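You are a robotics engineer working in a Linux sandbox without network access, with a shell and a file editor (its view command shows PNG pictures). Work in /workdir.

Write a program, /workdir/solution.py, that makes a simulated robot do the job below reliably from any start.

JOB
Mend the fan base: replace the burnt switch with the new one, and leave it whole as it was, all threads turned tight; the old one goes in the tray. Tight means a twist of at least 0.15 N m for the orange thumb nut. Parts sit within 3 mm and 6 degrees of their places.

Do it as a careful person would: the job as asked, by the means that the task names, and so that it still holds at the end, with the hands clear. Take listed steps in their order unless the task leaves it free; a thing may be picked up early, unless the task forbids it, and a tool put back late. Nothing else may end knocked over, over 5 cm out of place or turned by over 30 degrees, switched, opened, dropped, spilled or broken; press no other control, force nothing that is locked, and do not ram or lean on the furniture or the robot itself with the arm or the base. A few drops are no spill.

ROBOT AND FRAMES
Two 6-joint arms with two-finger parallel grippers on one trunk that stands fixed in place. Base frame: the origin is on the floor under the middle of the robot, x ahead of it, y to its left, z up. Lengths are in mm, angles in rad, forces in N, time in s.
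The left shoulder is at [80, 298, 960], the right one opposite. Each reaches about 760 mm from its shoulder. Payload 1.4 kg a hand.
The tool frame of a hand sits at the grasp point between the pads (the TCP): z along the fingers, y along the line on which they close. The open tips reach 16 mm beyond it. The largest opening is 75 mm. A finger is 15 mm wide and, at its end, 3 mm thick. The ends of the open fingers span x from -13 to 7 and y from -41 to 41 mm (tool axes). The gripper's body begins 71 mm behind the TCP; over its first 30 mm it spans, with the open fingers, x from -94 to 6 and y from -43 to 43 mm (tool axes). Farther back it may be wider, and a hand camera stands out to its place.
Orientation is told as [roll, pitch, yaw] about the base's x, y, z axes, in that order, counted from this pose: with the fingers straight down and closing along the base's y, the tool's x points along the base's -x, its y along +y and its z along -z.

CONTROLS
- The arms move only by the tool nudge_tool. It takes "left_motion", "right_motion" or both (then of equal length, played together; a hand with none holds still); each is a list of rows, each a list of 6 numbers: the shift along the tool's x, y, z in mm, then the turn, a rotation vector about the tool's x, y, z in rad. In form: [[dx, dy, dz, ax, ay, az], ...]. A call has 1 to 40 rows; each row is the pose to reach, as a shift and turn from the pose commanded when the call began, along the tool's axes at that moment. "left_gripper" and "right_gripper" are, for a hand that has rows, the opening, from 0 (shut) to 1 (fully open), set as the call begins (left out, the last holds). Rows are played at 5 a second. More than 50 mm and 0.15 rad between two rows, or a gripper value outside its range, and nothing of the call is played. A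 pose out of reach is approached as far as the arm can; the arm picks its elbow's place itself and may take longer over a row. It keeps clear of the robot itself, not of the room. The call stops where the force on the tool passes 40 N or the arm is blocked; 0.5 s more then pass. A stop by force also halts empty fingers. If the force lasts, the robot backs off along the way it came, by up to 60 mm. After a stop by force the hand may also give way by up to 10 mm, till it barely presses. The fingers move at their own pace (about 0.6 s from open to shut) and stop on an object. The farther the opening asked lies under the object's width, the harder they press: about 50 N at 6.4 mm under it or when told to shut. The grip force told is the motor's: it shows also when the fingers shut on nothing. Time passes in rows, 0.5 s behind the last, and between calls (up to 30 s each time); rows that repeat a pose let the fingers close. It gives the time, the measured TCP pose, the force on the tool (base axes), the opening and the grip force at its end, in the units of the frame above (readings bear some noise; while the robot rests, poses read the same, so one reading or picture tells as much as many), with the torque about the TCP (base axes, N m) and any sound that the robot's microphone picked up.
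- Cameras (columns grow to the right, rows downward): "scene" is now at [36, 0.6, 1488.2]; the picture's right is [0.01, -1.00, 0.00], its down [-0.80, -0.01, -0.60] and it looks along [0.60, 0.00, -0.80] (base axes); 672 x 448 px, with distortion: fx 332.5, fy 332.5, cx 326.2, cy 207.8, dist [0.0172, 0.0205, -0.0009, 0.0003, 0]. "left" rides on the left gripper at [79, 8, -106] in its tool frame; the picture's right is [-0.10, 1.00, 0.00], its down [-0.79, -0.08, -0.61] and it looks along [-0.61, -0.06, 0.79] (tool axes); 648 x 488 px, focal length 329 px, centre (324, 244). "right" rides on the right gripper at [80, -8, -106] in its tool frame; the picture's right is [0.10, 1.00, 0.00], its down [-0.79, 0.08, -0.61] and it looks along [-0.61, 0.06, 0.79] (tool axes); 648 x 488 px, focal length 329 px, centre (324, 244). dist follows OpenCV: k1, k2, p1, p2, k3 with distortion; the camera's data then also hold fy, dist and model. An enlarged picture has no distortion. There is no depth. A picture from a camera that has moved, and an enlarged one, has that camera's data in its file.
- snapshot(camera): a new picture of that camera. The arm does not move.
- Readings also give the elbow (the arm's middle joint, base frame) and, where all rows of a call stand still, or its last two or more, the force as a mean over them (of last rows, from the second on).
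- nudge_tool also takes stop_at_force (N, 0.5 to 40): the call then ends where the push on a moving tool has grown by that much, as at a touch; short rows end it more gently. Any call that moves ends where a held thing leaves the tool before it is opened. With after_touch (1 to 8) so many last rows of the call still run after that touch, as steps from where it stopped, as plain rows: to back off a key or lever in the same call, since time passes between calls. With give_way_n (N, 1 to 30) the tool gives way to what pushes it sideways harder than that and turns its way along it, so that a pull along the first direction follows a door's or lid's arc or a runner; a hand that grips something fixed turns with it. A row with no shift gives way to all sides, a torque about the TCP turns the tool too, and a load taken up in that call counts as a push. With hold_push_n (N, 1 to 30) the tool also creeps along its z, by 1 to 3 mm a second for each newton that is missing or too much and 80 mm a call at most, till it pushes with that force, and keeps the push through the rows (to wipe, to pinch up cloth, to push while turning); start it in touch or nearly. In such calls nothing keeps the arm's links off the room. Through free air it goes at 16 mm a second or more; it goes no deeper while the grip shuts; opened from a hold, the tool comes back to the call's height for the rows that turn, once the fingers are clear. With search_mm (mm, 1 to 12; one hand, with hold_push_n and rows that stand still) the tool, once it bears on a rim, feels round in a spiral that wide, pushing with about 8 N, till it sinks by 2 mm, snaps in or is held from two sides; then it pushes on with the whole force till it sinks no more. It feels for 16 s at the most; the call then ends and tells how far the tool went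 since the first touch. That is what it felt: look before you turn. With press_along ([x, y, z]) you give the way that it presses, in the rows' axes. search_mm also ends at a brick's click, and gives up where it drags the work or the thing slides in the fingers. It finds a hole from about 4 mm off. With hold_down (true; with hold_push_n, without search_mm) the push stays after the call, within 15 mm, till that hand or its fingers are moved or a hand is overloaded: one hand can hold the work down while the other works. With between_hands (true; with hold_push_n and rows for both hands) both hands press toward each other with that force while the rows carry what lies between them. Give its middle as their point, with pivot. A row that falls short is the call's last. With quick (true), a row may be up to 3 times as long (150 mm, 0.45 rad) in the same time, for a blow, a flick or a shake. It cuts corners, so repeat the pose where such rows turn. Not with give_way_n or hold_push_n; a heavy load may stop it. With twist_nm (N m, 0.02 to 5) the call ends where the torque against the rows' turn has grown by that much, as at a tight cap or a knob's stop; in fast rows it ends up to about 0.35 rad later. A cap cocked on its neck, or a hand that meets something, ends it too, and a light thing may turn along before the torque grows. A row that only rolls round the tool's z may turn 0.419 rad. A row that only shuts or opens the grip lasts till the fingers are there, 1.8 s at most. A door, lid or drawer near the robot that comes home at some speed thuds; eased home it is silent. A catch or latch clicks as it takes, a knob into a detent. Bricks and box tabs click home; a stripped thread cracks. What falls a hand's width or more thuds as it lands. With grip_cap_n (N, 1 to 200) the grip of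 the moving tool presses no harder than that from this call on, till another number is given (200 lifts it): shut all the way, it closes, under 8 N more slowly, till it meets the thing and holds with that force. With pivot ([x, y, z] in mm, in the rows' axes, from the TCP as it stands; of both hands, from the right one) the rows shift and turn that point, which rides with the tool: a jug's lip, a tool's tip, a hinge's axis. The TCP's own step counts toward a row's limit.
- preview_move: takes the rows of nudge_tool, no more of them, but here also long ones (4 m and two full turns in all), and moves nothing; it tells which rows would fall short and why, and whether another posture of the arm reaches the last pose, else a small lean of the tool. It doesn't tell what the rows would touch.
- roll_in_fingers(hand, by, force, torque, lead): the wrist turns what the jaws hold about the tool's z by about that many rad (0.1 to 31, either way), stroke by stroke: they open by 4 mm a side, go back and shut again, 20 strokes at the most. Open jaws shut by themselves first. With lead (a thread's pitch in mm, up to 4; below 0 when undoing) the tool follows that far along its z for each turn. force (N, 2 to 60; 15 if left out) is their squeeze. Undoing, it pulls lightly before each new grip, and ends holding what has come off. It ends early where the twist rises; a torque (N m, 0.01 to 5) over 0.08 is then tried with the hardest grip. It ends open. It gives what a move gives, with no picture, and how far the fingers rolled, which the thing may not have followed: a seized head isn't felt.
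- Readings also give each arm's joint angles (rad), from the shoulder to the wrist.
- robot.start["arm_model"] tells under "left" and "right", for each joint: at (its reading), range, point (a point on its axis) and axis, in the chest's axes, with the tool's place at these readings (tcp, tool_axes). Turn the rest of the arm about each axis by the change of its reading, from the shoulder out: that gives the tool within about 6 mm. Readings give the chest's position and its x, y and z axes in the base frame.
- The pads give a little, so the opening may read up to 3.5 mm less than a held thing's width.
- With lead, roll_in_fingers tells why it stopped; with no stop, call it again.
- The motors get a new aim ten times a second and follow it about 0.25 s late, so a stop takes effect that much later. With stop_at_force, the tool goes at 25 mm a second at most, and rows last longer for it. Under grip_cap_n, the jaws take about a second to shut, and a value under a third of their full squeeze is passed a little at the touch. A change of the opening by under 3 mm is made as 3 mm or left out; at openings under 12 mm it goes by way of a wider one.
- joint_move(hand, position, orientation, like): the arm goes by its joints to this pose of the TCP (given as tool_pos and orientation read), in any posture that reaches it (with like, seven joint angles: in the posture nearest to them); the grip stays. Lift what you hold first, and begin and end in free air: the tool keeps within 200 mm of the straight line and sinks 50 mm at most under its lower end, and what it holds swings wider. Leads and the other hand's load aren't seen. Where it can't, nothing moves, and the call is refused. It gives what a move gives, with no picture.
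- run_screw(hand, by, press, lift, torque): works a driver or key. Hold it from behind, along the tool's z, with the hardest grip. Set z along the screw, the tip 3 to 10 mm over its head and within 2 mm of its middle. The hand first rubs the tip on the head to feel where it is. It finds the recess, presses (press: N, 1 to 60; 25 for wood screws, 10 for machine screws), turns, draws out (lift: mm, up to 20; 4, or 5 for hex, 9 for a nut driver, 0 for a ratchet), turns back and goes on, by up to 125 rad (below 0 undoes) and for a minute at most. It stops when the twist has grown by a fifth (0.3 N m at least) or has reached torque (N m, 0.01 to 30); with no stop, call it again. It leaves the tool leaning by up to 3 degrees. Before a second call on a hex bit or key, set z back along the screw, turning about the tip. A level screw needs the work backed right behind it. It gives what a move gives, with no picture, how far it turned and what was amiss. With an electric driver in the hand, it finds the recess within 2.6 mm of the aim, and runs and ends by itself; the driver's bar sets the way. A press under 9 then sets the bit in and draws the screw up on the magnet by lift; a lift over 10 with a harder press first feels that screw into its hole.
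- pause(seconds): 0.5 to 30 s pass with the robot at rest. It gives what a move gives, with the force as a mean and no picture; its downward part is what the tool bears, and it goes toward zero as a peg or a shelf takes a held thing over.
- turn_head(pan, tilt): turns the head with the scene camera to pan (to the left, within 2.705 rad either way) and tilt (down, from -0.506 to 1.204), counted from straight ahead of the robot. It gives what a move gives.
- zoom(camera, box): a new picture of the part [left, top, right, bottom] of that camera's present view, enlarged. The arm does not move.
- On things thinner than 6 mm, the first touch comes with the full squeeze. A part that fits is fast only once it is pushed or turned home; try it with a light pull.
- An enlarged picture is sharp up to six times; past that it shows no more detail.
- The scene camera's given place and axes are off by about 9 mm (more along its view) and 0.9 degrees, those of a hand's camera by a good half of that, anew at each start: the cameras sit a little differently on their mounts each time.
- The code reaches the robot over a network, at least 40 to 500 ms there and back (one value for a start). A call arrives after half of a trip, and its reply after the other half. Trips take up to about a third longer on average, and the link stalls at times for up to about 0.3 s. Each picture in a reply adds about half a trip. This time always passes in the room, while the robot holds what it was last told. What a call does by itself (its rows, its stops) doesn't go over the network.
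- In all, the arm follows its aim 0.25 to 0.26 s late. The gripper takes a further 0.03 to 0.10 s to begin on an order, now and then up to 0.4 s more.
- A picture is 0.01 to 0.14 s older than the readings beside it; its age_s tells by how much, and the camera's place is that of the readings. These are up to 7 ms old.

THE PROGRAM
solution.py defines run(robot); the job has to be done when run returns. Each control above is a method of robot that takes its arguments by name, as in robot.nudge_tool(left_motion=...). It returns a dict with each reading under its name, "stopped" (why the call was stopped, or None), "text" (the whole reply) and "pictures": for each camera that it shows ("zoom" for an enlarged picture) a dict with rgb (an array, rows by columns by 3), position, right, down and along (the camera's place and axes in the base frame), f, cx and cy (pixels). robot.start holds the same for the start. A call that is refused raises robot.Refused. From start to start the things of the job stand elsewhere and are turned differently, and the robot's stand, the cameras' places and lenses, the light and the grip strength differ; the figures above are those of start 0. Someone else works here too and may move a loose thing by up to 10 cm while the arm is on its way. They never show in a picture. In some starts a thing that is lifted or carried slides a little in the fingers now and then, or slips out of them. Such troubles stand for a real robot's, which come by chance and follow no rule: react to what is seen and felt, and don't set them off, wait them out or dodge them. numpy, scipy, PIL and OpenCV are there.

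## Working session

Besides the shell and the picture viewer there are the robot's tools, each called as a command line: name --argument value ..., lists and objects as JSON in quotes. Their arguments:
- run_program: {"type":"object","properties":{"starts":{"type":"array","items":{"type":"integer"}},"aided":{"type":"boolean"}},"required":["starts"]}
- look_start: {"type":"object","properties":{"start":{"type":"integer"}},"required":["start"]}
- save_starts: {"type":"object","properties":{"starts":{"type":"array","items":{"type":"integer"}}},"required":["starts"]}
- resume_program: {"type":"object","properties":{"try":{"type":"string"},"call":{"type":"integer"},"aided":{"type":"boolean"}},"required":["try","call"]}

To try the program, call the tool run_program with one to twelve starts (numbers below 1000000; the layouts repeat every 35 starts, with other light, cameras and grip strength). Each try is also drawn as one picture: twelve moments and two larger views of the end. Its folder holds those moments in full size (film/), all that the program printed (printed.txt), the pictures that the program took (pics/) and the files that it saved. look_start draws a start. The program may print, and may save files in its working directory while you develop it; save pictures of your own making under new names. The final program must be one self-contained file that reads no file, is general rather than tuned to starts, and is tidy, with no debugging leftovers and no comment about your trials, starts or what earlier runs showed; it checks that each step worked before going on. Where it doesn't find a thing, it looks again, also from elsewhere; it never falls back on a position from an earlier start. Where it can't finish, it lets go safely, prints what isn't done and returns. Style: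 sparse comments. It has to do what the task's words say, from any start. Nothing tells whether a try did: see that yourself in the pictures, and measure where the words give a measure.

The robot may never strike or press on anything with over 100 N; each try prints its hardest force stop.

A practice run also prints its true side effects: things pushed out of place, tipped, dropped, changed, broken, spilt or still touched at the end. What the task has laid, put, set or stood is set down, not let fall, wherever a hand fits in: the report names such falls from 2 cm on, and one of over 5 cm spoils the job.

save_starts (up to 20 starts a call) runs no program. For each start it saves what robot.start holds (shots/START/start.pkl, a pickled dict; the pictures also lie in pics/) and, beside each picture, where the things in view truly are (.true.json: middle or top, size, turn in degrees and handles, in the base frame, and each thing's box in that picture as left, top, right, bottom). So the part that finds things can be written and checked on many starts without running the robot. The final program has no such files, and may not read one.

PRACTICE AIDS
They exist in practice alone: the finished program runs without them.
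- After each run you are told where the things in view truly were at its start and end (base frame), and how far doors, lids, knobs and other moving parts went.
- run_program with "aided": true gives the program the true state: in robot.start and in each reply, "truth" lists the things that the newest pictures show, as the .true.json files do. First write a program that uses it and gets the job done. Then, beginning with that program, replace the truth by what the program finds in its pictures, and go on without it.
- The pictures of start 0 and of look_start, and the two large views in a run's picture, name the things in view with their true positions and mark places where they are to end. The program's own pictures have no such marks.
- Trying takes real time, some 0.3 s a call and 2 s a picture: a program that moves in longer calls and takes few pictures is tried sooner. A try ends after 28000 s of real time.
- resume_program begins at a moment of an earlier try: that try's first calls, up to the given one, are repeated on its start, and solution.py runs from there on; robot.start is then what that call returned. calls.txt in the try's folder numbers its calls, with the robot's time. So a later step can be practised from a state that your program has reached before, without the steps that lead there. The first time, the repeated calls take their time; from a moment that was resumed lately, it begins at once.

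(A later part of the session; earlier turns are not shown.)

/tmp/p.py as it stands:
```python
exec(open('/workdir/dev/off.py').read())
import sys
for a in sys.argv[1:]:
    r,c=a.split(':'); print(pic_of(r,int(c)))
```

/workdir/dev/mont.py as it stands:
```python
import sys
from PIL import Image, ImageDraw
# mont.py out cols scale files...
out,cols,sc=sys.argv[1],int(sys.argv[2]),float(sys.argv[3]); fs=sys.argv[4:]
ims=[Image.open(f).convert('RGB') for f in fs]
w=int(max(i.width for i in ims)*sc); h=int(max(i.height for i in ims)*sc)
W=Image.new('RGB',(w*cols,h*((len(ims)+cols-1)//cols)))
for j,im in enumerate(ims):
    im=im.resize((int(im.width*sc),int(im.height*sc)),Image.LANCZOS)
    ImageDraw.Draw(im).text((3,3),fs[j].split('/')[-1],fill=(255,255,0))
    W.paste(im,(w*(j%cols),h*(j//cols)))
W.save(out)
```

```bash
cd /workdir; cat src/e_parts.py src/c_vis.py
```

```text
# ---------------------------------------------------------------- the things

STUDS = [(-56., 68.), (56., -68.)]
SOCKET = pose(rz(-np.pi / 2), (0, -4, 39))
X_AXIS, Y_AXIS = np.eye(3)[:2]
PITCH, THREAD = 1., 6.


def housing_shape():
    outer, inner = outline(90, 100, 80, 20), outline(86.8, 96.8, 80, 18.4)
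    solids = walls(outer, inner, 62) + [block(90, 100, 12, 22.5, cut=20), block(105, 135, 0, 12), block(23, 54, 22, 30.7),
                                        block(9, 12.5, 30, 39, (0, -4)), post(4.8, 30, 50, (0, 19))]
    marks = Edges().loop(outer, 1, 'pale').loop(inner, -1, 'pale').loop(outline(105, 135, 12), 1, 'orange', 8)
    marks.loop(outline(23, 54, 30.7), -1, 'pale', 6).loop(outline(9.05, 12.55, 39, at=(0, -4)), 1, step=2)
    for x in (1, -1):
        solids.append(block(22, 16, 12, 66, (0, 116 * x)))
        for y in (1, -1):
            solids += [post(5.8, 22, 76, (56 * x, 68 * y)), post(5.4, 22, 66 if x == y else 60, (33 * x, 46 * y))]
            marks.ring(np.array([56 * x, 68 * y, 76]), 6, 1, 'pale', 12)
    return Shape([(s, None) for s in solids] + [(prism(2.95, 76, 88.7, at, 0.6, 12), 'orange') for at in STUDS], 2, marks)


# Thickens the housing's wall for planning, so that it cannot slip between the points that stand for a hand.
LINING = walls(outline(88, 98, 80, 19), outline(82, 92, 80, 16), 62)
# The hands keep out of the space behind the leaflet, where the table meets the wall.
BACK_WALL = block(200, 900, 0, 900, (590, 0))


def switch_shape(body, top, button):
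    """The origin is under the middle of the body, x along the button, with the plug below."""
    along = pose(ry(np.pi / 2), (0, 0, 8))
    plug = Solid(np.r_[outline(8.2, 4.1, 0.5), outline(8.2, 4.1, -5.7), outline(7.1, 3, -7.1)])
    return Shape([(block(11, 8, 0, 16), body), (block(10.15, 8.2, 12.2, 16.3, (1.15, 0)), top), (plug, 'dark'),
                  (prism(4.55, 15.3, 23.2, bevel=0.8).at(along), button), (prism(2.1, 10, 16, n=8).at(along), top)], 1.5)


def cover_shape():
    marks = Edges()
    for x, y in STUDS:
        marks.ring(np.array([x, y, 0]), 4.5, 0, n=12)
    rim = Edges().loop(outline(85.5, 95.5, 0, 17.7), 1, 'dark', 6)
    return Shape([(block(85.5, 95.5, -4, 0, cut=17.7), 'dark'), (block(18.5, 56, -1, 41), 'dark')], 4, marks, rim)


def battery_shape():
    """The battery in its carrier. They are moved as one, by the walls of the carrier's pocket."""
    pieces = [(block(12, 48.5, 0, 52), 'dark'), (block(8.1, 40, 51, 52.2), 'orange'), (block(12.1, 47.5, 30.2, 47.3), 'orange'),
              (block(42, 58, -3, 0), 'grey'), (block(15.3, 52, -1, 11), 'grey')]
    marks = Edges().ring(np.array([33, 46, 0]), 3.8, 0, n=12).ring(np.array([-33, -46, 0]), 3.8, 0, n=12)
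    rim = Edges().loop(outline(42, 58, 0), 0, 'grey', 8).loop(outline(8.1, 40, 52.2), 1, 'orange')
    return Shape(pieces, 3.5, marks, rim)


def tray_shape():
    rim = outline(60.3, 45.5, 28, 7)
    solids = walls(rim, outline(55, 40, 28, 6), 28) + [block(56, 41, 0, 4, cut=6)]
    return Shape([(s, None) for s in solids], 4, Edges().loop(rim, 1, 'red'))


def leaflet_shape():
    a, b, c, d = [-96, 210, 2], [-96, -210, 2], [55, -210, 265], [55, 210, 265]
    marks = Edges().line(a, b, UP, n=24).line(b, c, Y_AXIS, n=16).line(c, d, -UP, n=24).line(d, a, -Y_AXIS, n=16)
    return Shape([(Solid([a, b, c, d, [97, 210, 0], [97, -210, 0]]), None)], 4, marks)


class Thing:
    """Something in the room; pose is where it was last seen or put."""

    def __init__(self, name, shape, at=None):
        self.name, self.shape, self.pose = name, shape, at

    @property
    def solids(self):
        return [] if self.pose is None else placed(self.shape.solids, self.pose)

    @property
    def middle(self):
        return apply(self.pose, self.shape.middle)


class Part(Thing):
    """A thing that is carried.

    downs: the directions that may point down when it lies. holds: for each way of gripping it, the point between
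    the pads, the line on which they close, the width there and how far ahead of the TCP that point lies.
    twins: how many turns about its z look alike. lift: how far it goes straight up from its seat.
    mouths: the heights over its seat at which it has to fit over or into something. push: the force that seats it."""

    def __init__(self, name, shape, colour, downs, holds, squeeze, lift, mouths, push, twins=1, step=10 * DEG):
        super().__init__(name, shape)
        self.colour, self.twins, self.step = colour, twins, step
        self.squeeze, self.lift, self.mouths, self.push = squeeze, lift, mouths, push
        self.small = shape.radius < 30
        self.skin = np.concatenate([s.skin(6 if self.small else 16) for s in shape.solids])
        self.home = self.arm = self.in_hand = self.width = None
        self.reserved = []
        self.seated, self.lost, self.doubt, self.turns = True, False, 4., 0.
        self.rests, self.slack = zip(*[self.resting(unit(down)) for down in downs])
        self.attitudes = [self.all_round(rest[:3, :3]) for rest in self.rests]
        self.ring = round(2 * np.pi / step)
        grips, widths = [], []
        for point, axis, width, ahead in holds:
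            for y in (axis, -axis):
                for angle in np.arange(self.ring) * step:
                    z = rot(y * angle) @ (X_AXIS if y[2] else -UP)
                    R = np.c_[np.cross(y, z), y, z]
                    grips.append(pose(R, point - R @ [1, 0, ahead]))
                    widths.append(width)
        self.grips, self.widths = np.array(grips), np.array(widths)
        self.usable = np.array([clearance(apply(G, hand_skin('left', self.opening(w))), shape.solids, 5) > 1
                                for G, w in zip(grips, widths)])

    def all_round(self, R):
        alike = self.twins if abs(R[2, 2]) > 0.99 else 1
        return [rz(yaw) @ R for yaw in np.arange(0, 2 * np.pi / alike - 1e-3, (15 if self.small else 10) * DEG)]

    def opening(self, width):
        return min(75., width + (14 if self.small else 22))

    def resting(self, down):
        """Its pose when it lies on the face nearest to down, and how far off that it may be let go."""
        hull = Solid(self.shape.corners)
        normal = hull.planes[(hull.planes[:, :3] @ down).argmax(), :3]
        R = swing(normal, -UP)
        centre = max(self.shape.solids, key=lambda s: np.ptp(s.corners, axis=0).prod()).middle
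        P = (self.shape.corners - centre) @ R.T
        height = -P[:, 2].min()
        foot = ConvexHull(P[P[:, 2] < 0.4 - height, :2])
        return pose(R, height * UP - R @ centre), 0.55 * np.arctan2(-foot.equations[:, 2].max(), height)

    def slack_at(self, T):
        return self.slack[np.argmax([rest[2, :3] @ T[2, :3] for rest in self.rests])]

    def matches(self, view, fit, blockers):
        """Whether a fit shows this part."""
        if fit.count < 20 or fit.share < (0.3 if self.small else 0.25):
            return False
        like = likeness(view, self.shape, fit.T, blockers)
        trace('matches', self, fit, like)  # DEV
        if self.colour == 'dark':
            return like + fit.share > 0.6 or (fit.share > 0.55 and fit.count > 60)
        return like + fit.share > (0.68 if self.colour == 'orange' else 0.75) or (fit.share > 0.6 and fit.count > 30)

    def right_way(self, view, T, blockers):
        return T

    def nearest_twin(self, T, like):
        return min((T @ pose(rz(2 * np.pi * k / self.twins)) for k in range(self.twins)), key=lambda W: gap(W, like)[1])


def make_switch(name, shape, colour):
    holds = [((0, 0, 9.5), Y_AXIS, 16, 12.5), ((6.1, 0, 8), X_AXIS, 34, 12.5), ((0, 0, 4.6), UP, 23.3, 12.5)]
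    return Part(name, shape, colour, [-UP, Y_AXIS, -Y_AXIS, UP, -X_AXIS], holds, 40, 45, [7.1], 33, step=5 * DEG)


class Nut(Part):
    def __init__(self, name):
        holds = [((0, 0, 7.5), rz(a) @ X_AXIS, 25.5, 13.5) for a in (0, 60 * DEG, 120 * DEG)] + [((0, 0, 7.5), UP, 15, 8.)]
        shape, side = Shape([(prism(12.55, 0.5, 13.8, n=24), 'orange')], 2, rough=0.3), rz(97.5 * DEG) @ X_AXIS
        super().__init__(name, shape, 'orange', [-UP, UP, side], holds, 40, 30, [8.7], 4, 12, 5 * DEG)
        self.attitudes = [self.all_round(rx(angle * DEG)) for angle in (0, 90, 20, 45, 65)]

    def right_way(self, view, T, blockers):
        """Its pose in the camera's frame, turned over if need be: the ends look alike but for the hole in the underside."""
        facing = unit(inv(T)[:3, 3] - self.shape.middle)[2]
        x, y = np.meshgrid(span(8, 0.5), span(8, 0.5))
        face, r = apply(T, np.dstack([x, y, 0 * x + (13.8 if facing > 0 else 0.5)])), np.hypot(x, y)
        light = 8 - view.sample('dark', view.project(face))
        hole = np.percentile(light[r < 3], 25) / np.percentile(light[(r > 5.5) & (r < 8)], 25)
        trace('hole', self, facing, hole)  # DEV
        if abs(facing) < 0.25 or not view.shows(face[r < 4], blockers).all() or (hole < 0.72) == (facing < 0):
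            return T
        return T @ shift(*self.shape.middle) @ pose(rx(np.pi)) @ shift(*-self.shape.middle)


def make_cover():
    return Part('cover', cover_shape(), 'dark', [-UP], [((0, 0, 25), X_AXIS, 37, 0.)], 40, 58, [39.2, 12.7], 8, 2)


def make_battery():
    return Part('battery', battery_shape(), 'dark', [-UP], [((0, 0, 22), X_AXIS, 30.6, -4.)], 40, 40, [6], 8, 2)


# ---------------------------------------------------------------- pictures

LAYERS = {'grey': lambda r, g, b: (r + g + b) / 3, 'dark': lambda r, g, b: -np.maximum(np.maximum(r, g), b),
          'pale': lambda r, g, b: np.minimum(r, b), 'orange': lambda r, g, b: r - b, 'blue': lambda r, g, b: b - r,
          'red': lambda r, g, b: r - g}


def ratio(a, b):
    return (a - b) / (a + b + 8)


TINTS = {'blue': lambda r, g, b, view: (ratio(b, r) + view.warmth - 0.18) / 0.07,
         'red': lambda r, g, b, view: (ratio(r, g) - ratio(g, b) - 0.16) / 0.08,
         'orange': lambda r, g, b, view: np.maximum(np.minimum(ratio(g, b) - 0.28, ratio(r, g) - 0.06),
                                                    np.minimum(ratio(r, b) - 0.14, -0.001)) / 0.05,
         'dark': lambda r, g, b, view: (0.5 - np.maximum(r, b) / view.white) / 0.15}


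class View:
    """A picture. told is the camera's place as the robot gives it, cam the best estimate of it."""

    def __init__(self, pic, earlier=None):
        self.rgb = np.ascontiguousarray(pic['rgb'])
        self.f, self.c = float(pic['f']), np.array([pic['cx'], pic['cy']], float) - 0.5
        if pic.get('dist') is not None:
            lens = np.array([[self.f, 0, self.c[0]], [0, pic.get('fy', self.f), self.c[1]], [0, 0, 1]])
            flat = lens.copy()
            flat[1, 1] = self.f
            maps = cv2.initUndistortRectifyMap(lens, np.array(pic['dist'], float), None, flat, self.rgb.shape[1::-1], cv2.CV_32FC1)
            self.rgb = cv2.remap(self.rgb, *maps, cv2.INTER_LINEAR, borderMode=cv2.BORDER_REPLICATE)
        self.h, self.w = self.rgb.shape[:2]
        self.channels = cv2.GaussianBlur(self.rgb.astype(np.float32), (0, 0), 0.7).transpose(2, 0, 1)
        self.white = max(np.percentile(self.channels.max(0), 85), 0.8 * earlier.white if earlier else 1)
        r, g, b = self.channels
        self.warmth = earlier.warmth if earlier else np.clip(np.median(ratio(r, b)[g >= np.median(g)]), 0.02, 0.07)
        axes = np.c_[pic['right'], pic['down'], pic['along']]
        self.told = pose(Rotation.from_matrix(axes).as_matrix(), pic['position'])
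        self.cam = self.told
        self.hand = []
        self.cache = {}

    def project(self, Pc):
        Pc = np.asarray(Pc, float)
        return Pc[..., :2] / np.maximum(Pc[..., 2:], 1.) * self.f + self.c

    def pixel(self, P):
        return self.project(apply(inv(self.cam), P))

    def rays(self, uv):
        uv = (np.asarray(uv, float) - self.c) / self.f
        return np.concatenate([uv, np.ones(uv.shape[:-1] + (1,))], -1)

    def on_plane(self, uv, z):
        d = self.rays(uv) @ self.cam[:3, :3].T
        return self.cam[:3, 3] + d * ((z - self.cam[2, 3]) / np.minimum(d[..., 2:], -1e-3))

    def inside(self, uv, margin=2):
        return (uv > margin).all(-1) & (uv < np.array([self.w, self.h]) - 1 - margin).all(-1)

    def shows(self, Pc, blockers=()):
        """Which points, given in the camera's frame, are in plain sight and not just beside a nearer thing's outline."""
        seen = self.inside(self.project(Pc)) & (Pc[:, 2] > 10)
        nearer = Pc * (1 - 25 / np.linalg.norm(Pc, axis=1, keepdims=True))
        for s in self.hand:
            seen &= ~s.hides(np.zeros(3), Pc, 0.5)
        for s in blockers:
            seen &= ~s.hides(np.zeros(3), Pc, -0.3) & ~s.hides(np.zeros(3), nearer, 2)
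        return seen

    def box(self, P, margin):
        """The part of the picture to enlarge so that it shows these points, with a margin in mm."""
        Pc = apply(inv(self.cam), P)
        uv, size = self.project(Pc), np.array([self.w, self.h])
        share = (np.ptp(uv, axis=0) + 2 * margin * self.f / max(Pc[:, 2].min(), 50)) / size
        half = size * np.clip(share.max(), 1 / 6, 1) / 2
        middle = np.clip((uv.min(0) + uv.max(0)) / 2, half, size - half)
        return [int(round(x)) for x in np.r_[middle - half, middle + half]]

    def layer(self, name):
        if name not in self.cache:
            self.cache[name] = LAYERS[name](*self.channels)
        return self.cache[name]

    def tint(self, name):
        """From -1 to 1, how surely each pixel has this colour."""
        if (name,) not in self.cache:
            self.cache[name, ] = np.clip(TINTS[name](*self.channels, self), -1, 1).astype(np.float32)
        return self.cache[name, ]

    def mask(self, solids, grow=0):
        """The pixels that solids in the room cover."""
        mask = np.zeros((self.h, self.w), np.uint8)
        for s in placed(solids, inv(self.cam)):
            if s.corners[:, 2].min() > 1:
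                cv2.fillConvexPoly(mask, cv2.convexHull(self.project(s.corners).round().astype(np.int32)), 1)
            else:
                coarse = np.moveaxis(np.mgrid[0:self.h:4, 0:self.w:4][::-1], 0, 2) + 1.5
                mask |= cv2.resize(np.isfinite(s.entry(np.zeros(3), self.rays(coarse))).astype(np.uint8), (self.w, self.h))
        return cv2.dilate(mask, np.ones((2 * grow + 1,) * 2, np.uint8)) > 0

    def slopes(self, name, blur):
        if (name, blur) not in self.cache:
            im = cv2.GaussianBlur(self.layer(name), (0, 0), blur)
            g = np.dstack([cv2.Sobel(im, cv2.CV_32F, 1, 0), cv2.Sobel(im, cv2.CV_32F, 0, 1)]) * (blur / 8)
            self.cache[name, blur] = g / (np.linalg.norm(g, axis=2, keepdims=True) + 4)
        return self.cache[name, blur]

    def sample(self, name, uv):
        uv = np.asarray(uv, np.float32)
        flat = uv.reshape(-1, uv.shape[-2], 2)
        return cv2.remap(self.layer(name), flat[..., 0], flat[..., 1], cv2.INTER_LINEAR,
                         borderMode=cv2.BORDER_REPLICATE).reshape(uv.shape[:-1])


class Edges:
    """Points along a thing's edges: place, direction, the side on which the layer is higher, and that layer."""

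    def __init__(self):
        self.P, self.D, self.B, self.layer = np.zeros((0, 3)), np.zeros((0, 3)), np.zeros((0, 3)), np.zeros(0, 'U6')

    def add(self, P, D, B, layer):
        self.P = np.r_[self.P, P]
        self.D = np.r_[self.D, np.broadcast_to(D, P.shape)]
        self.B = np.r_[self.B, np.broadcast_to(B, P.shape)]
        self.layer = np.r_[self.layer, np.broadcast_to(layer, len(P))]
        return self

    def line(self, a, b, high=(0, 0, 0), layer='grey', n=8):
        a, b = np.array(a, float), np.array(b, float)
        t = (np.arange(n)[:, None] + 0.75) / (n + 0.5)
        return self.add(a + (b - a) * t, unit(b - a), np.array(high, float), layer)

    def loop(self, corners, inward, layer='grey', step=4.):
        """A level outline; inward is 1 if the inside is higher, -1 if lower, 0 if it may be either."""
        for a, b in zip(corners, np.roll(corners, -1, 0)):
            self.line(a, b, inward * np.cross(UP, unit(b - a)), layer, max(2, int(np.linalg.norm(b - a) / step + 0.3)))
        return self

    def ring(self, middle, r, inward, layer='grey', n=24):
        a = np.arange(n) * 2 * np.pi / n
        out = np.c_[np.cos(a), np.sin(a), 0 * a]
        return self.add(middle + r * out, np.cross(UP, out), -inward * out, layer)

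    def join(self, other, T=np.eye(4)):
        return self.add(apply(T, other.P), other.D @ T[:3, :3].T, other.B @ T[:3, :3].T, other.layer)

    def only(self, keep):
        return Edges().add(self.P[keep], self.D[keep], self.B[keep], self.layer[keep])

    def thinned(self, most):
        return self.only(np.arange(len(self.P)) % (1 + len(self.P) // most) == 0)

    def seen(self, view, T, blockers=()):
        """The part in plain sight, with the thing at T and the blockers in the camera's frame."""
        return self.only(view.shows(apply(T, self.P), blockers))


def edge_normals(view, e, T):
    Pc = apply(T, e.P)
    t = view.project(Pc + e.D @ T[:3, :3].T * 0.1) - view.project(Pc)
    return np.c_[-t[:, 1], t[:, 0]] / np.maximum(np.linalg.norm(t, axis=1, keepdims=True), 1e-9)


def edge_motion(view, e, T, n):
    """How far each point moves across its edge in the picture for each part of a twist."""
    Pc = apply(T, e.P)
    G = np.c_[n, -(n * Pc[:, :2]).sum(1) / Pc[:, 2]] * (view.f / Pc[:, 2:]) @ T[:3, :3]
    return np.c_[G, np.cross(e.P, G)]


def match_edges(view, e, T, reach):
    """For each point: the best step in the picture within reach, the edge's normal and a weight."""
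    Pc, n = apply(T, e.P), edge_normals(view, e, T)
    uv, t = view.project(Pc), n[:, ::-1] * [1, -1]
    sign = np.sign(((view.project(Pc + e.B @ T[:3, :3].T * 0.1) - uv) * n).sum(1))[:, None]
    s = span(np.ceil(reach) + 1, 0.5)
    grid = uv[:, None, None] + span(1.5, 1.5)[:, None, None] * t[:, None, None] + s[:, None] * n[:, None, None]
    profile = np.zeros((len(uv), len(s)))
    for name in set(e.layer):
        profile[e.layer == name] = view.sample(name, grid[e.layer == name]).mean(1)
    g, s = profile[:, 2:] - profile[:, :-2], s[1:-1]
    g = np.where(sign == 0, np.abs(g), g * sign) * view.inside(uv)[:, None]
    peak = np.zeros_like(g)
    peak[:, 1:-1] = g[:, 1:-1] * ((g[:, 1:-1] >= g[:, :-2]) & (g[:, 1:-1] > g[:, 2:]) & (g[:, 1:-1] > 2))
    i, j = np.arange(len(g)), np.argmax(np.sqrt(np.abs(peak)) * np.exp(-0.5 * (s / reach) ** 2), 1)
    top, j = peak[i, j], np.clip(j, 1, len(s) - 2)
    a, b, c = g[i, j - 1], g[i, j], g[i, j + 1]
    off = s[j] + np.clip(0.25 * (a - c) / np.minimum(a - 2 * b + c, -1e-6), -0.5, 0.5)
    return uv + n * off[:, None], n, top / (top + 8.)


class Fit:
    """Moves a model (T takes it to the camera's frame) onto the picture's edges.

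    spread is the covariance of the twist from the pose that was expected."""

    def __init__(self, view, e, T, reaches, spread, expected=None):
        expected = T if expected is None else expected
        stiff = np.linalg.inv(np.diag(np.square(spread)) if np.ndim(spread) == 1 else spread)
        self.T, self.share, self.count, self.info = T, 0., 0, np.zeros((6, 6))
        if len(e.P) < 6:
            return
        for reach in reaches:
            q, n, w = match_edges(view, e, T, reach)
            scale = max(0.5, reach / 3)
            for _ in range(3):
                r = ((view.project(apply(T, e.P)) - q) * n).sum(1)
                J = edge_motion(view, e, T, n)
                weight = w / (1 + (r / scale) ** 2) ** 2 / (4 * scale ** 2)
                self.info = J.T @ (J * weight[:, None])
                T = T @ twist(np.linalg.solve(self.info + stiff, -J.T @ (weight * r) - stiff @ untwist(inv(expected) @ T)))
        self.good = (np.abs(r) < max(0.8, reaches[-1] / 3)) & (w > 0)
        self.T, self.share, self.count = T, self.good.mean(), int(self.good.sum())


def score_poses(view, e, Ts, blur=1.5):
    """How well the model's edges agree with the picture at each of many poses, from 0 to 1."""
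    if len(e.P) == 0:
        return np.zeros(len(Ts))
    scores = []
    P, D, B = (x.astype(np.float32) for x in (e.P, e.D, e.B))
    for chunk in np.array_split(np.asarray(Ts, np.float32), 1 + len(Ts) * max(len(P), 16) // 300000):
        Rt = chunk[:, :3, :3].transpose(0, 2, 1)
        Pc, Dc, Bc = P @ Rt + chunk[:, None, :3, 3], D @ Rt, B @ Rt
        xy = Pc[..., :2] / np.maximum(Pc[..., 2:], 1)
        t = Dc[..., :2] - xy * Dc[..., 2:]
        n = t[..., ::-1] * np.float32([-1, 1]) / (np.linalg.norm(t, axis=2, keepdims=True) + 1e-9)
        sign = np.sign((n * (Bc[..., :2] - xy * Bc[..., 2:])).sum(2))
        uv = (xy * view.f + view.c).astype(np.float32)
        total = 0
        for name in set(e.layer):
            k = e.layer == name
            s = (cv2.remap(view.slopes(name, blur), uv[:, k, 0], uv[:, k, 1], cv2.INTER_LINEAR) * n[:, k]).sum(2)
            total = total + (np.where(sign[:, k] == 0, s, np.maximum(s * sign[:, k], 0)) ** 2).sum(1)
        scores.append(total / len(P))
    return np.concatenate(scores)


def best_pose(view, e, Ts, blur=1.5):
    return Ts[score_poses(view, e.thinned(120), Ts, blur).argmax()]


def finger_edges(width):
    e = Edges()
    for side in (1, -1):
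        flip, out = np.array([1, side, 1]), np.array([0, side, 0])
        for a, b, sign, n in [((5.9, 3.45, 11.9), (5.85, 6.88, -7.1), 1, 10), ((6.23, 8.51, -14.1), (6.21, 19.86, -41.1), 1, 14),
                              ((6.57, 0.03, 16), (-4.64, -0.06, 16), -1, 5), ((-4.64, -0.06, 16), (-17.05, 0, 2.9), -1, 8),
                              ((-17.05, 0, 2.9), (-31.94, 0.94, -14.1), -1, 12)]:
            e.line(a * flip + out * width / 2, b * flip + out * width / 2, sign * out, n=n)
        e.line((6.57, side * (width / 2 + 0.3), 14.9), (6.57, side * (width / 2 + 2.2), 14.9), UP, n=3)
    return e


def find_mount(view, hand, width):
    """Where a hand's camera truly sits in the tool frame, from the outline of the fingers."""
    e, told = finger_edges(width), inv(TOLD_MOUNT[hand])
    T = best_pose(view, e, grid_moves(span(14, 1), span(14, 1), span(24, 3)) @ told)
    fit = Fit(view, e, T, [4, 3, 2, 2], (8, 8, 8, .007, .007, .007), told)
    return inv(fit.T), fit.share
```

```bash
cd /workdir; cat dev/t28*.py; cat dev/off.py; ls runs/042_start108 | head -30; cat runs/042_start108/printed.txt | head; sed -n 470,520p runs/042_start108/calls.txt | cut -c1-220
```

```text
exec(open('/workdir/dev/off.py').read())
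run='042_start108'; R=room_from('043_start108',8); A=R.arms[0]; C=R.cover; A.width=36.8
G=min(C.grips,key=lambda G:gap(C.pose@G,R.base.pose@pose(np.c_[[.23,-.97,0],[-.97,-.23,0],[0,0,-1]],[-72,307,30]))[1])
ims=[]
for c,prev in ((485,None),(488,1),(498,1),(623,1)):
    v=View(load(pic_of(run,c)),A.frame); v.reading=v.told@inv(TOLD_MOUNT[A.hand]); v.cam=A.true_of(v.reading)@A.mount; v.hand=placed(hand_solids(A.width),inv(A.mount))
    if prev is None: H=inv(G)
    pads,others=inv(H)@shift(z=8),R.obstacles(v,C)
    for wide in (1,3):
        spread=spread_about(pads,np.array([1.5*wide,.4,1.5*wide,.012,.06*wide,.012]))
        fit=track(v,C.shape,inv(A.mount)@H,spread,others); N=A.mount@fit.T; d=untwist(N@inv(H))
        ok=C.matches(v,fit,others)
        print(c,wide,round(fit.share,2),fit.count,'like',round(likeness(v,C.shape,fit.T,others),2),ok,d[:3].round(1),np.degrees(d[3:]).round(1))
        ims.append(draw(v,C.shape.edges(inv(fit.T)[:3,3]),fit.T,sc=1,r=18))
        if ok: H=N; break
sheet(ims[:6],3,'/tmp/m.png')
exec(open('/workdir/dev/mock.py').read().split("if __name"+"__")[0])
def room_from(run,n):
    k=int(run.split('start')[1])%35
    R=ROOM[0]=Room(FakeRobot(pickle.load(open(f'shots/{k}/start.pkl','rb'))))
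    restore(R,pickle.load(open(f'runs/{run}/state{n}.pkl','rb')))
    return R
def pic_of(run,c):
    calls=[int(l.split()[0]) for l in open(f'runs/{run}/calls.txt') if l.split()[-1] in('snapshot','zoom')]
    pics=sorted((f for f in glob.glob(f'runs/{run}/pics/*.png') if not os.path.basename(f).startswith('000')),key=lambda f:int(os.path.basename(f).split('_')[0]))
    calls=calls[-len(pics):]
    return pics[calls.index(c)]
calls.txt
film
film.png
pics
printed.txt
solution.py
Stopped: the left hand has met something on its way down. Not done: put the cover back; screw on the near thumb nut; screw on the far thumb nut.
The hands are not clear: the left hand has met something on its way down.
470 1031.0 s snapshot
471 1031.7 s zoom
472 1033.4 s nudge_tool
473 1034.7 s nudge_tool
474 1035.8 s nudge_tool
475 1037.1 s nudge_tool
476 1038.2 s nudge_tool
477 1039.5 s nudge_tool
478 1040.7 s nudge_tool
479 1042.8 s nudge_tool
480 1044.0 s nudge_tool
481 1045.2 s nudge_tool
482 1046.3 s nudge_tool
483 1047.6 s nudge_tool
484 1050.0 s nudge_tool
485 1050.5 s zoom
486 1057.2 s nudge_tool
487 1057.7 s snapshot
488 1058.4 s zoom
489 1059.3 s zoom
490 1061.1 s nudge_tool
491 1062.6 s nudge_tool
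492 1063.8 s nudge_tool
493 1065.0 s nudge_tool
494 1066.2 s nudge_tool
495 1069.0 s nudge_tool
496 1071.8 s nudge_tool
497 1072.3 s snapshot
498 1073.1 s zoom
499 1074.1 s zoom
500 1075.9 s nudge_tool
501 1077.2 s nudge_tool
502 1078.5 s nudge_tool
503 1079.6 s nudge_tool
504 1082.5 s nudge_tool
505 1085.5 s nudge_tool
506 1085.9 s snapshot
507 1086.6 s zoom
508 1087.7 s zoom
509 1089.5 s nudge_tool
510 1090.8 s nudge_tool
511 1092.0 s nudge_tool
512 1093.1 s nudge_tool
513 1094.3 s nudge_tool
514 1095.4 s nudge_tool
515 1098.3 s nudge_tool
516 1101.2 s nudge_tool
517 1101.7 s snapshot
518 1102.4 s zoom
519 1103.3 s zoom
520 1105.1 s nudge_tool
```

```bash
cd /workdir; cat dev/lg.sh dev/ev.sh; sh dev/ev.sh 043_start112 0 2000 200 | cut -c1-200 | head -150
```

```text
#!/bin/sh
# lg.sh run from to  : log lines by call number
awk -v a=$2 -v b=$3 '{n=$1+0; if(n>0)c=n; if(c>=a&&c<=b)print}' runs/$1/log.txt | sed -e "s/; the commanded pose is now the measured one//; s/  */ /g; s/\[ /[/g; s/ \]/]/g; s/{'grip_cap_n': \([0-9]*\)}/cap\1/" | cut -c1-${4:-170}
#!/bin/sh
# ev.sh run [from] [to]: events only
sh /workdir/dev/lg.sh $1 ${2:-0} ${3:-99999} 400 | grep "=====\|TROUBLE\|PLAN\|PLACE\|SEAT\|ENTER\|TIGHT\|STARTED\|recognise\|search\|stopped" | sed -e 's/ thumb nut//; s/.* [lr] n[0-9]* .*stopped.: .\(.*\)/  & /; s/lag.*stopped.: /ST /' | cut -c1-${4:-125}
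===== 0 find the parts
 7 search leaflet 0.99 [304. -52.2 -1.4] tilt 0.0 yaw 15.3
 7 search tray 0.73 [-4.4 -234.1 -0.5] tilt 0.0 yaw 72.8
 19 recognise new switch 0.6 0.3 
 30 recognise new switch 0.62 0.39 
 33 recognise new switch 0.61 0.22 
 36 recognise new switch 0.55 0.42 
 65 TROUBLE the new switch is not to be found
 80 recognise new switch 0.61 0.26 
 91 recognise new switch 0.66 0.39 
 94 recognise new switch 0.6 0.23 
 97 recognise new switch 0.55 0.36 
 126 TROUBLE the new switch is not to be found
 140 recognise new switch 0.6 0.24 
 153 recognise new switch 0.62 0.38 
 156 recognise new switch 0.65 0.28 
 159 recognise new switch 0.54 0.36 
 185 TROUBLE the new switch is not to be found
 199 recognise new switch 0.56 0.21 
 212 recognise new switch 0.62 0.37 
 215 recognise new switch 0.6 0.26 
 218 recognise new switch 0.7 0.21 
 240 TROUBLE the new switch is not to be found
 250 recognise new switch 0.61 0.31 
 263 recognise new switch 0.63 0.4 
 266 recognise new switch 0.63 0.21 
 269 recognise new switch 0.52 0.38 
 292 recognise new switch 0.82 0.71 
 294 TROUBLE the new switch is not to be found
 307 recognise new switch 0.61 0.32 
 320 recognise new switch 0.69 0.39 
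 323 recognise new switch 0.59 0.25 
 326 recognise new switch 0.55 0.44 
 341 recognise new switch 0.86 0.66 
 352 TROUBLE the new switch is not to be found
 366 recognise new switch 0.61 0.22 
 379 recognise new switch 0.62 0.4 
 382 recognise new switch 0.6 0.21 
 385 recognise new switch 0.64 0.28 
 408 recognise new switch 0.66 0.53 
 411 TROUBLE the new switch is not to be found
 425 recognise new switch 0.56 0.22 
 438 recognise new switch 0.62 0.44 
 441 recognise new switch 0.6 0.25 
 444 recognise new switch 0.56 0.38 
 469 recognise new switch 0.74 0.58 [104.1 -62.2 17.7] tilt 89.7 yaw 86.4 TRUE [117. -35. 8.] t90 err [-8.1 -21.2 9.5]
===== 1 take off the near
 511 PLACE near [-115.6 170.7 -0.5] tilt 0.0 yaw 45.8 True
===== 2 take off the far
 671 PLACE far [59.7 221.1 -0.5] tilt 0.0 yaw 60.8 True
===== 3 take off the cover
 688 PLAN cover from [0. 0. 80.] tilt 0.0 yaw 0.0 left width 37 59 roll 0 lean 0 cost 1.77 
 710 PLACE cover [-69.6 315.3 4.] tilt 0.0 yaw 45.8 True
===== 4 take out the battery
 729 PLAN battery from [0. 0. 63.] tilt 0.0 yaw 0.0 left width 30.6 52.6 roll 0 lean 0 cost 3.15 
 754 PLACE battery [-176.3 -70.2 3.] tilt 0.0 yaw 0.8 True
===== 5 put the burnt switch in the tray
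 773 PLAN burnt switch from [0. -4. 39.] tilt 0.0 yaw -90.0 left width 16.0 30.0 roll 0 lean 25 cost 0.79 
 792 PLACE burnt switch [-10.2 -232.3 11.1] tilt 0.0 yaw -17.2 True
===== 6 fit the new switch
 811 TROUBLE no hand can reach the new switch
 823 recognise new switch 0.42 0.16 
 835 recognise new switch 0.7 0.28 
 844 recognise new switch 0.55 0.36 
 853 recognise new switch 0.85 0.69 
 874 TROUBLE the new switch is not to be found
 893 recognise new switch 0.6 0.4 [102.8 -69. 19.] tilt 94.9 yaw 89.3 TRUE [117. -35. 8.] t90 err [-9.6 -27.9 10.5]
 893 PLAN new switch from [107.1 -55.7 8.2] tilt 90.0 yaw 90.0 left width 34.0 48.0 roll -8 lean 20 cost 22.77 stops
 907 TROUBLE the left hand has met something on its way down
 925 recognise new switch 0.43 0.17 
 934 recognise new switch 0.49 0.09 
 938 recognise new switch 0.88 0.84 [119. -30.6 4.7] tilt 89.5 yaw 84.2 TRUE [122. -34. 8.] t90 err [2.3 9. -3.3]
 938 TROUBLE no hand can reach the new switch
 946 recognise new switch 0.87 0.77 [116.8 -38.3 6.8] tilt 89.9 yaw 83.5 TRUE [122. -34. 8.] t90 err [0.1 1.3 -1.2]
 946 TROUBLE no hand can reach the new switch
 952 recognise new switch 0.85 0.76 [116.6 -36.9 5.7] tilt 90.1 yaw 83.8 TRUE [122. -34. 8.] t90 err [-0.1 2.7 -2.3]
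 952 TROUBLE no hand can reach the new switch
 959 recognise new switch 0.85 0.76 [117.2 -37.8 6.8] tilt 90.2 yaw 84.0 TRUE [122. -34. 8.] t90 err [0.4 1.8 -1.3]
 959 TROUBLE no hand can reach the new switch
 965 recognise new switch 0.84 0.79 [117.3 -36.6 5.8] tilt 90.4 yaw 84.0 TRUE [122. -34. 8.] t90 err [0.5 3. -2.2]
 965 TROUBLE no hand can reach the new switch
 968 recognise new switch 0.84 0.78 [117.4 -36.3 5.6] tilt 90.3 yaw 84.1 TRUE [122. -34. 8.] t90 err [0.6 3.3 -2.4]
 968 TROUBLE no hand can reach the new switch
 971 recognise new switch 0.84 0.81 [117.3 -36.8 5.8] tilt 90.3 yaw 84.0 TRUE [122. -34. 8.] t90 err [0.5 2.9 -2.2]
 971 TROUBLE no hand can reach the new switch
 974 recognise new switch 0.84 0.77 [117.1 -37.5 6.5] tilt 90.2 yaw 83.9 TRUE [122. -34. 8.] t90 err [0.3 2.1 -1.5]
 974 TROUBLE no hand can reach the new switch
 977 recognise new switch 0.84 0.81 [117.4 -36.5 5.7] tilt 90.3 yaw 84.1 TRUE [122. -34. 8.] t90 err [0.6 3.1 -2.4]
 977 TROUBLE no hand can reach the new switch
```

```bash
cd /workdir; python /tmp/p.py 043_start112:19 043_start112:937 043_start112:938 043_start112:946 043_start112:945; ls runs/043_start112/ov | tail -30; ls runs/043_start112/*.pkl; cat runs/043_start112/printed.txt | tail -5
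```

```text
runs/043_start112/pics/025_zoom.png
runs/043_start112/pics/999_right.png
runs/043_start112/pics/1000_zoom.png
runs/043_start112/pics/1008_zoom.png
runs/043_start112/pics/1007_right.png
0884_sight.jpg
0887_sight.jpg
0889_sight.jpg
0892_sight.jpg
0893_rec.jpg
0897_sight.jpg
0902_sight.jpg
0918_sight.jpg
0924_sight.jpg
0927_sight.jpg
0930_sight.jpg
0933_sight.jpg
0937_sight.jpg
0938_rec.jpg
0945_sight.jpg
0946_rec.jpg
0951_sight.jpg
0952_rec.jpg
0958_sight.jpg
0959_rec.jpg
0964_sight.jpg
0965_rec.jpg
0967_sight.jpg
0968_rec.jpg
0970_sight.jpg
0971_rec.jpg
0973_sight.jpg
0974_rec.jpg
0976_sight.jpg
0977_rec.jpg
runs/043_start112/state1.pkl
runs/043_start112/state2.pkl
runs/043_start112/state3.pkl
runs/043_start112/state4.pkl
runs/043_start112/state5.pkl
runs/043_start112/state6.pkl
failed 6 978 Trouble(Trouble('no hand can reach the new switch')) [65, 126, 185, 240, 294, 352, 411, 811, 874, 907, 938, 946, 952, 959, 965, 968, 971, 974, 977]
```

View /workdir/runs/043_start112/film.png

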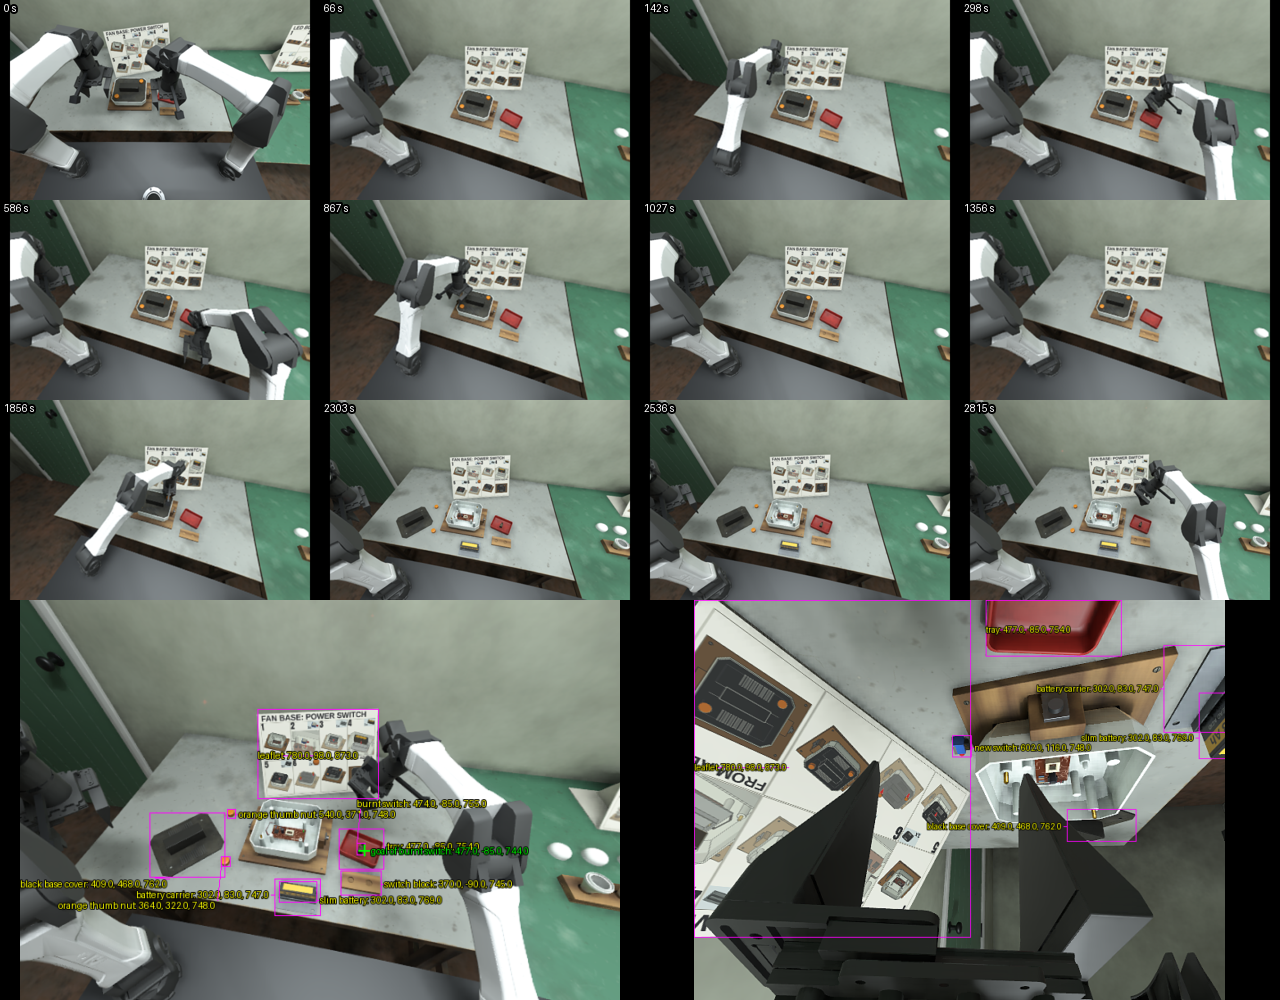

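```bash
cd /workdir; python dev/mont.py /tmp/m.png 3 0.65 runs/043_start112/ov/0019_rec.jpg runs/043_start112/ov/0030_rec.jpg runs/043_start112/ov/0036_rec.jpg runs/043_start112/ov/0292_rec.jpg runs/043_start112/ov/0469_rec.jpg runs/043_start112/ov/0893_rec.jpg runs/043_start112/ov/0902_sight.jpg runs/043_start112/ov/0937_sight.jpg runs/043_start112/ov/0946_rec.jpg; ls -d runs/*start42 runs/*start7 runs/*start77 2>/dev/null; for r in $(ls -d runs/*start42 runs/*start7); do echo $r; grep -h "new switch" $r/log.txt | head -8 | cut -c1-170; done
```

```text
runs/013_start7
runs/016_start7
runs/023_start7
runs/030_start42
runs/032_start42
runs/033_start42
runs/037_start42
runs/038_start42
runs/013_start7
runs/016_start7
  13 recognise new switch 0.55 0.76 [113.8 -44.2   5.5] tilt 89.7 yaw 91.1
runs/023_start7
  14 recognise new switch 0.56 0.7 [114.1 -47.4   4.7] tilt 89.5 yaw 90.7
runs/030_start42
runs/032_start42
  22 recognise new switch 0.41 0.22 
  37 recognise new switch 0.54 0.52 [118.8 -52.8  20. ] tilt 174.9 yaw -143.8 TRUE [117. -35.   8.] t90 err [  2.4 -11.4   7.9]
===== 6 fit the new switch
 323 TROUBLE no hand can take the new switch to its place
 327 TROUBLE no hand can take the new switch to its place
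 331 TROUBLE no hand can take the new switch to its place
 334 TROUBLE no hand can take the new switch to its place
 338 TROUBLE no hand can take the new switch to its place
runs/033_start42
  15 recognise new switch 0.83 0.78 [113.5 -39.1   7.2] tilt 90.1 yaw 90.2 TRUE [117. -35.   8.] t90 err [ 1.1  2.  -0.8]
===== 6 fit the new switch
 304 PLAN new switch from [113.2 -40.6   8.2] tilt 90.0 yaw 90.1 left width 34.0 48.0 roll -8 lean 20 cost 19.83 stops
 307   sight new switch 0.0 0 change [ 0. -0.  0.] [-0.  0.  0.]
 308 TROUBLE the new switch is not to be seen from the hand
 319 recognise new switch 0.57 0.19 
 330 recognise new switch 0.57 0.45 [ 90.2 -87.4  39.4] tilt 169.2 yaw -114.1 TRUE [117. -35.   8.] t90 err [-21.9 -50.8  25.8]
 330 TROUBLE no hand can take the new switch to its place
runs/037_start42
  15 recognise new switch 0.83 0.76 [113.3 -40.    7.7] tilt 90.1 yaw 89.9 TRUE [117. -35.   8.] t90 err [ 0.9  1.1 -0.3]
runs/038_start42
  15 recognise new switch 0.83 0.78 [113.4 -40.    7.7] tilt 90.1 yaw 90.0 TRUE [117. -35.   8.] t90 err [ 1.   1.1 -0.3]
===== 6 fit the new switch
 329 PLAN new switch from [113.2 -40.7   8.2] tilt 90.0 yaw 89.9 left width 34.0 48.0 roll -8 lean 20 cost 21.55 stops
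 348   measure new switch 0.0 0 change [-0. -0. -0.] [-0.  0. -0.]  TRUE [118. -36.  44.] t89 err [0.1 0.5 2.4]
 348   measure new switch 0.0 0 change [-0. -0. -0.] [-0.  0. -0.]  TRUE [118. -36.  44.] t89 err [0.1 0.5 2.4]
 348 PLACE new switch [-153.3 -105.4    8.8] tilt 97.5 yaw -15.8 False
 351   measure new switch 0.35 52 change [ 0.4 -0.2  1.5] [-0.9  0.4  1.3]  TRUE [-147. -106.   32.] t99 err [ 0.1 -1.6 -0.9]
 365   sight new switch 0.79 128 change [-0.7 -0.5  1.2] [-0.24 -0.06 -2.2 ]Traceback (most recent call last):
  File "/workdir/dev/mont.py", line 5, in <module>
    ims=[Image.open(f).convert('RGB') for f in fs]
         ~~~~~~~~~~^^^
    fp = builtins.open(filename, "rb")
FileNotFoundError: [Errno 2] No such file or directory: 'runs/043_start112/ov/0019_rec.jpg'
```

View /tmp/m.png

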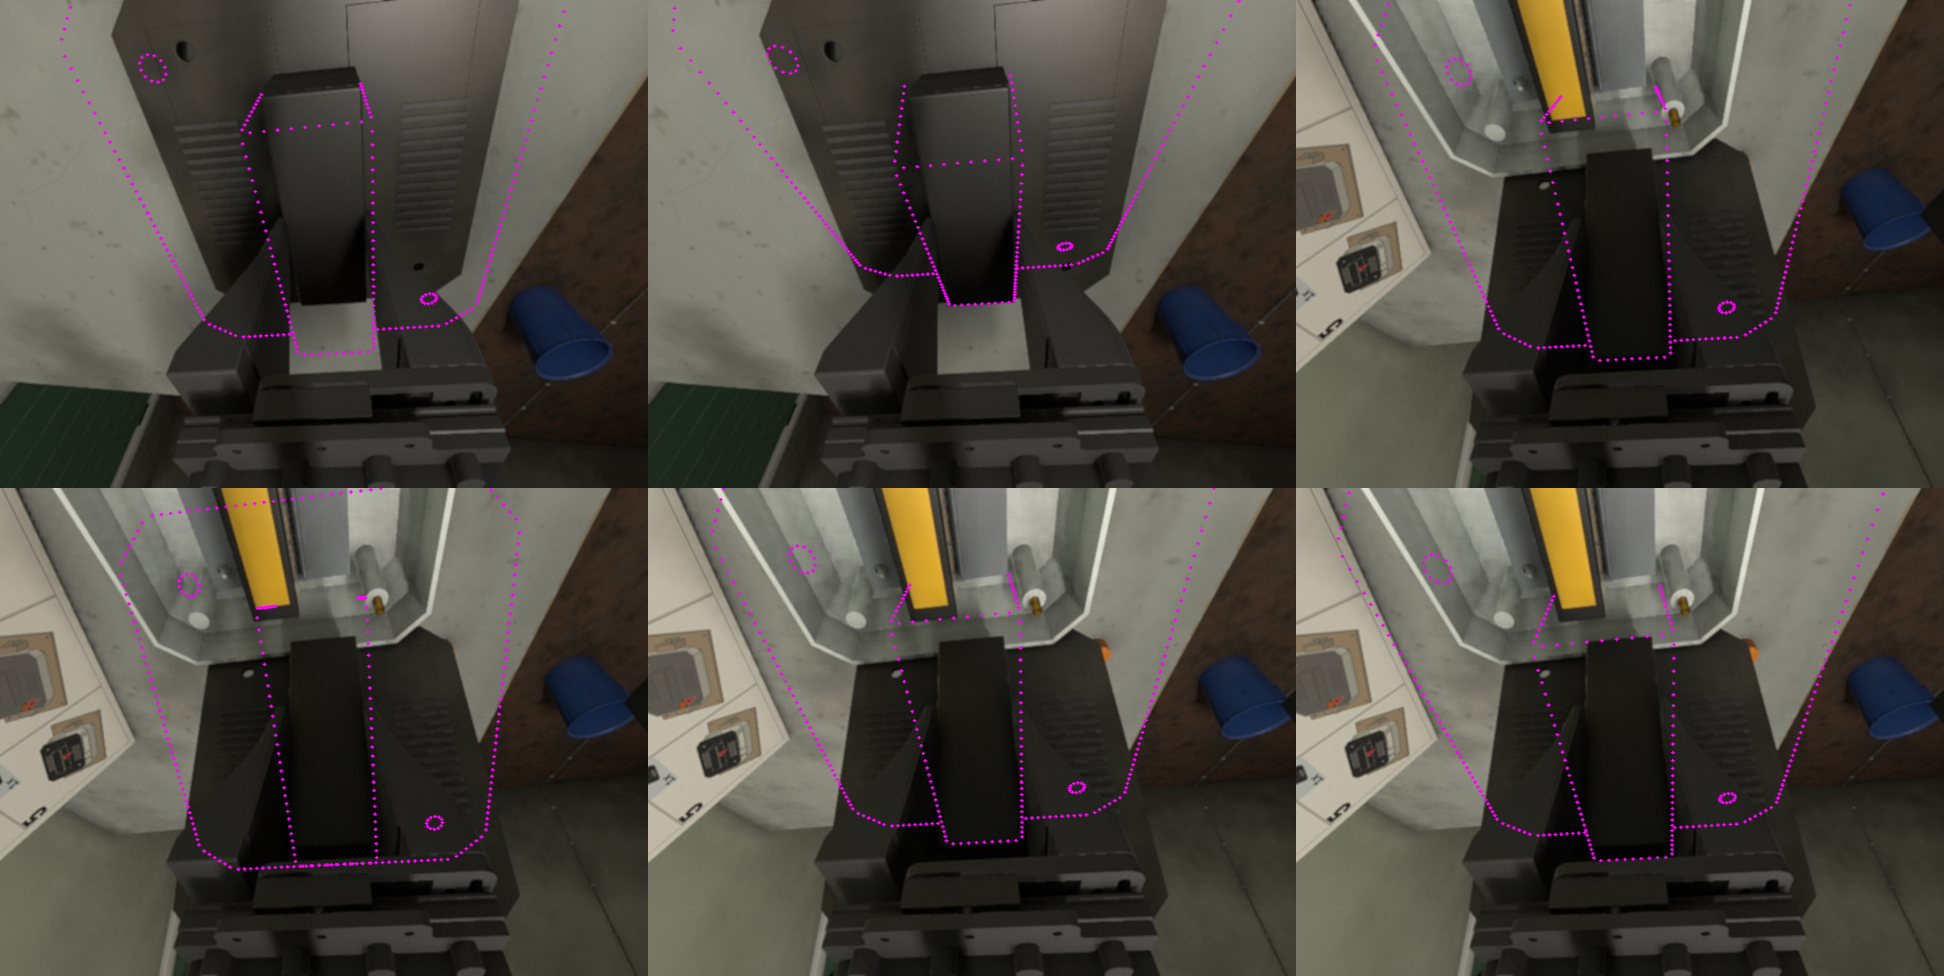

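```bash
cd /workdir; for p in cover battery; do echo $p; grep -h "measure $p" runs/04[013]_start*/log.txt runs/03[89]_start*/log.txt 2>/dev/null | awk '{s=$4; h[int(s*10)]++} END{for(k=0;k<=10;k++) printf "%d:%d ", k, h[k]; print ""}'; done; grep -H "measure cover\|measure battery" runs/04[013]_start*/log.txt runs/03[89]_start*/log.txt | awk '$5<0.4' | sed 's/runs\///; s/\/log.txt//; s/  */ /g' | cut -c1-170 | head -60
```

```text
cover
0:0 1:1 2:0 3:0 4:3 5:2 6:30 7:203 8:13 9:0 10:0 
battery
0:0 1:0 2:2 3:8 4:51 5:137 6:43 7:3 8:0 9:0 10:0 
041_start67: 426 measure battery 0.35 102 change [0.9 0. 3.7] [ 1.9 -2.6 -0. ] TRUE [-4. 4. 97.] t4 err [-0. -1.3 22.6]
041_start81: 235 measure battery 0.3 70 change [ 1.1 0.3 -1.4] [ 0.1 1.9 -0. ] TRUE [ 0.7 4.9 79. ] t2 err [-0.7 -3.1 43.5]
041_start81: 235 measure battery 0.28 71 change [ 2.1 0.7 -2.3] [ 0.9 -2.4 0.1] TRUE [ 0.7 4.9 79. ] t2 err [-1.2 -4.8 44.2]
041_start96: 658 measure battery 0.37 56 change [-1.3 0.1 -1. ] [-0. 4.1 -1.2] TRUE [ 80.6 159.8 38. ] t10 err [-2.3 1.2 17.1]
043_start105: 328 measure battery 0.36 104 change [ 0.7 0. -0.6] [ 0.1 -1. 0.5] TRUE [-125. 451. 30.] t1 err [ 0.8 -0.4 22.3]
043_start105: 546 measure battery 0.33 94 change [ 1.5 -0.1 0.9] [-0.2 -0.7 -0.1] TRUE [-126. 451. 37.] t0 err [-0.1 -0.4 21.6]
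043_start114: 504 measure battery 0.38 124 change [ 0.7 -0.3 5.8] [-0.6 -1.2 -0.8] TRUE [-106. -382. 25.] t0 err [ 6. -8.7 23.9]
038_start40: 183 measure cover 0.18 28 change [-0.3 -0.1 3. ] [-0.1 6.8 -0.1] TRUE [ 270.8 -331.6 39. ] t3 err [-0.4 -4.6 7. ]
038_start54: 509 measure battery 0.38 104 change [-0.4 0.4 1.3] [ 0.2 2.8 -0.1] TRUE [-173.2 50.2 38. ] t0 err [-0.4 0.6 20.8]
038_start62: 211 measure battery 0.26 49 change [-0.3 0. 0.1] [-0.3 -6.6 0.7] TRUE [ 0. 1. 67.] t0 err [ 1.3 -1.5 54.5]
038_start62: 211 measure battery 0.3 63 change [ 5.9 0.1 -1.3] [-0.1 0.7 0.4] TRUE [ 0. 1. 67.] t0 err [ 1.3 3.7 55.9]
```

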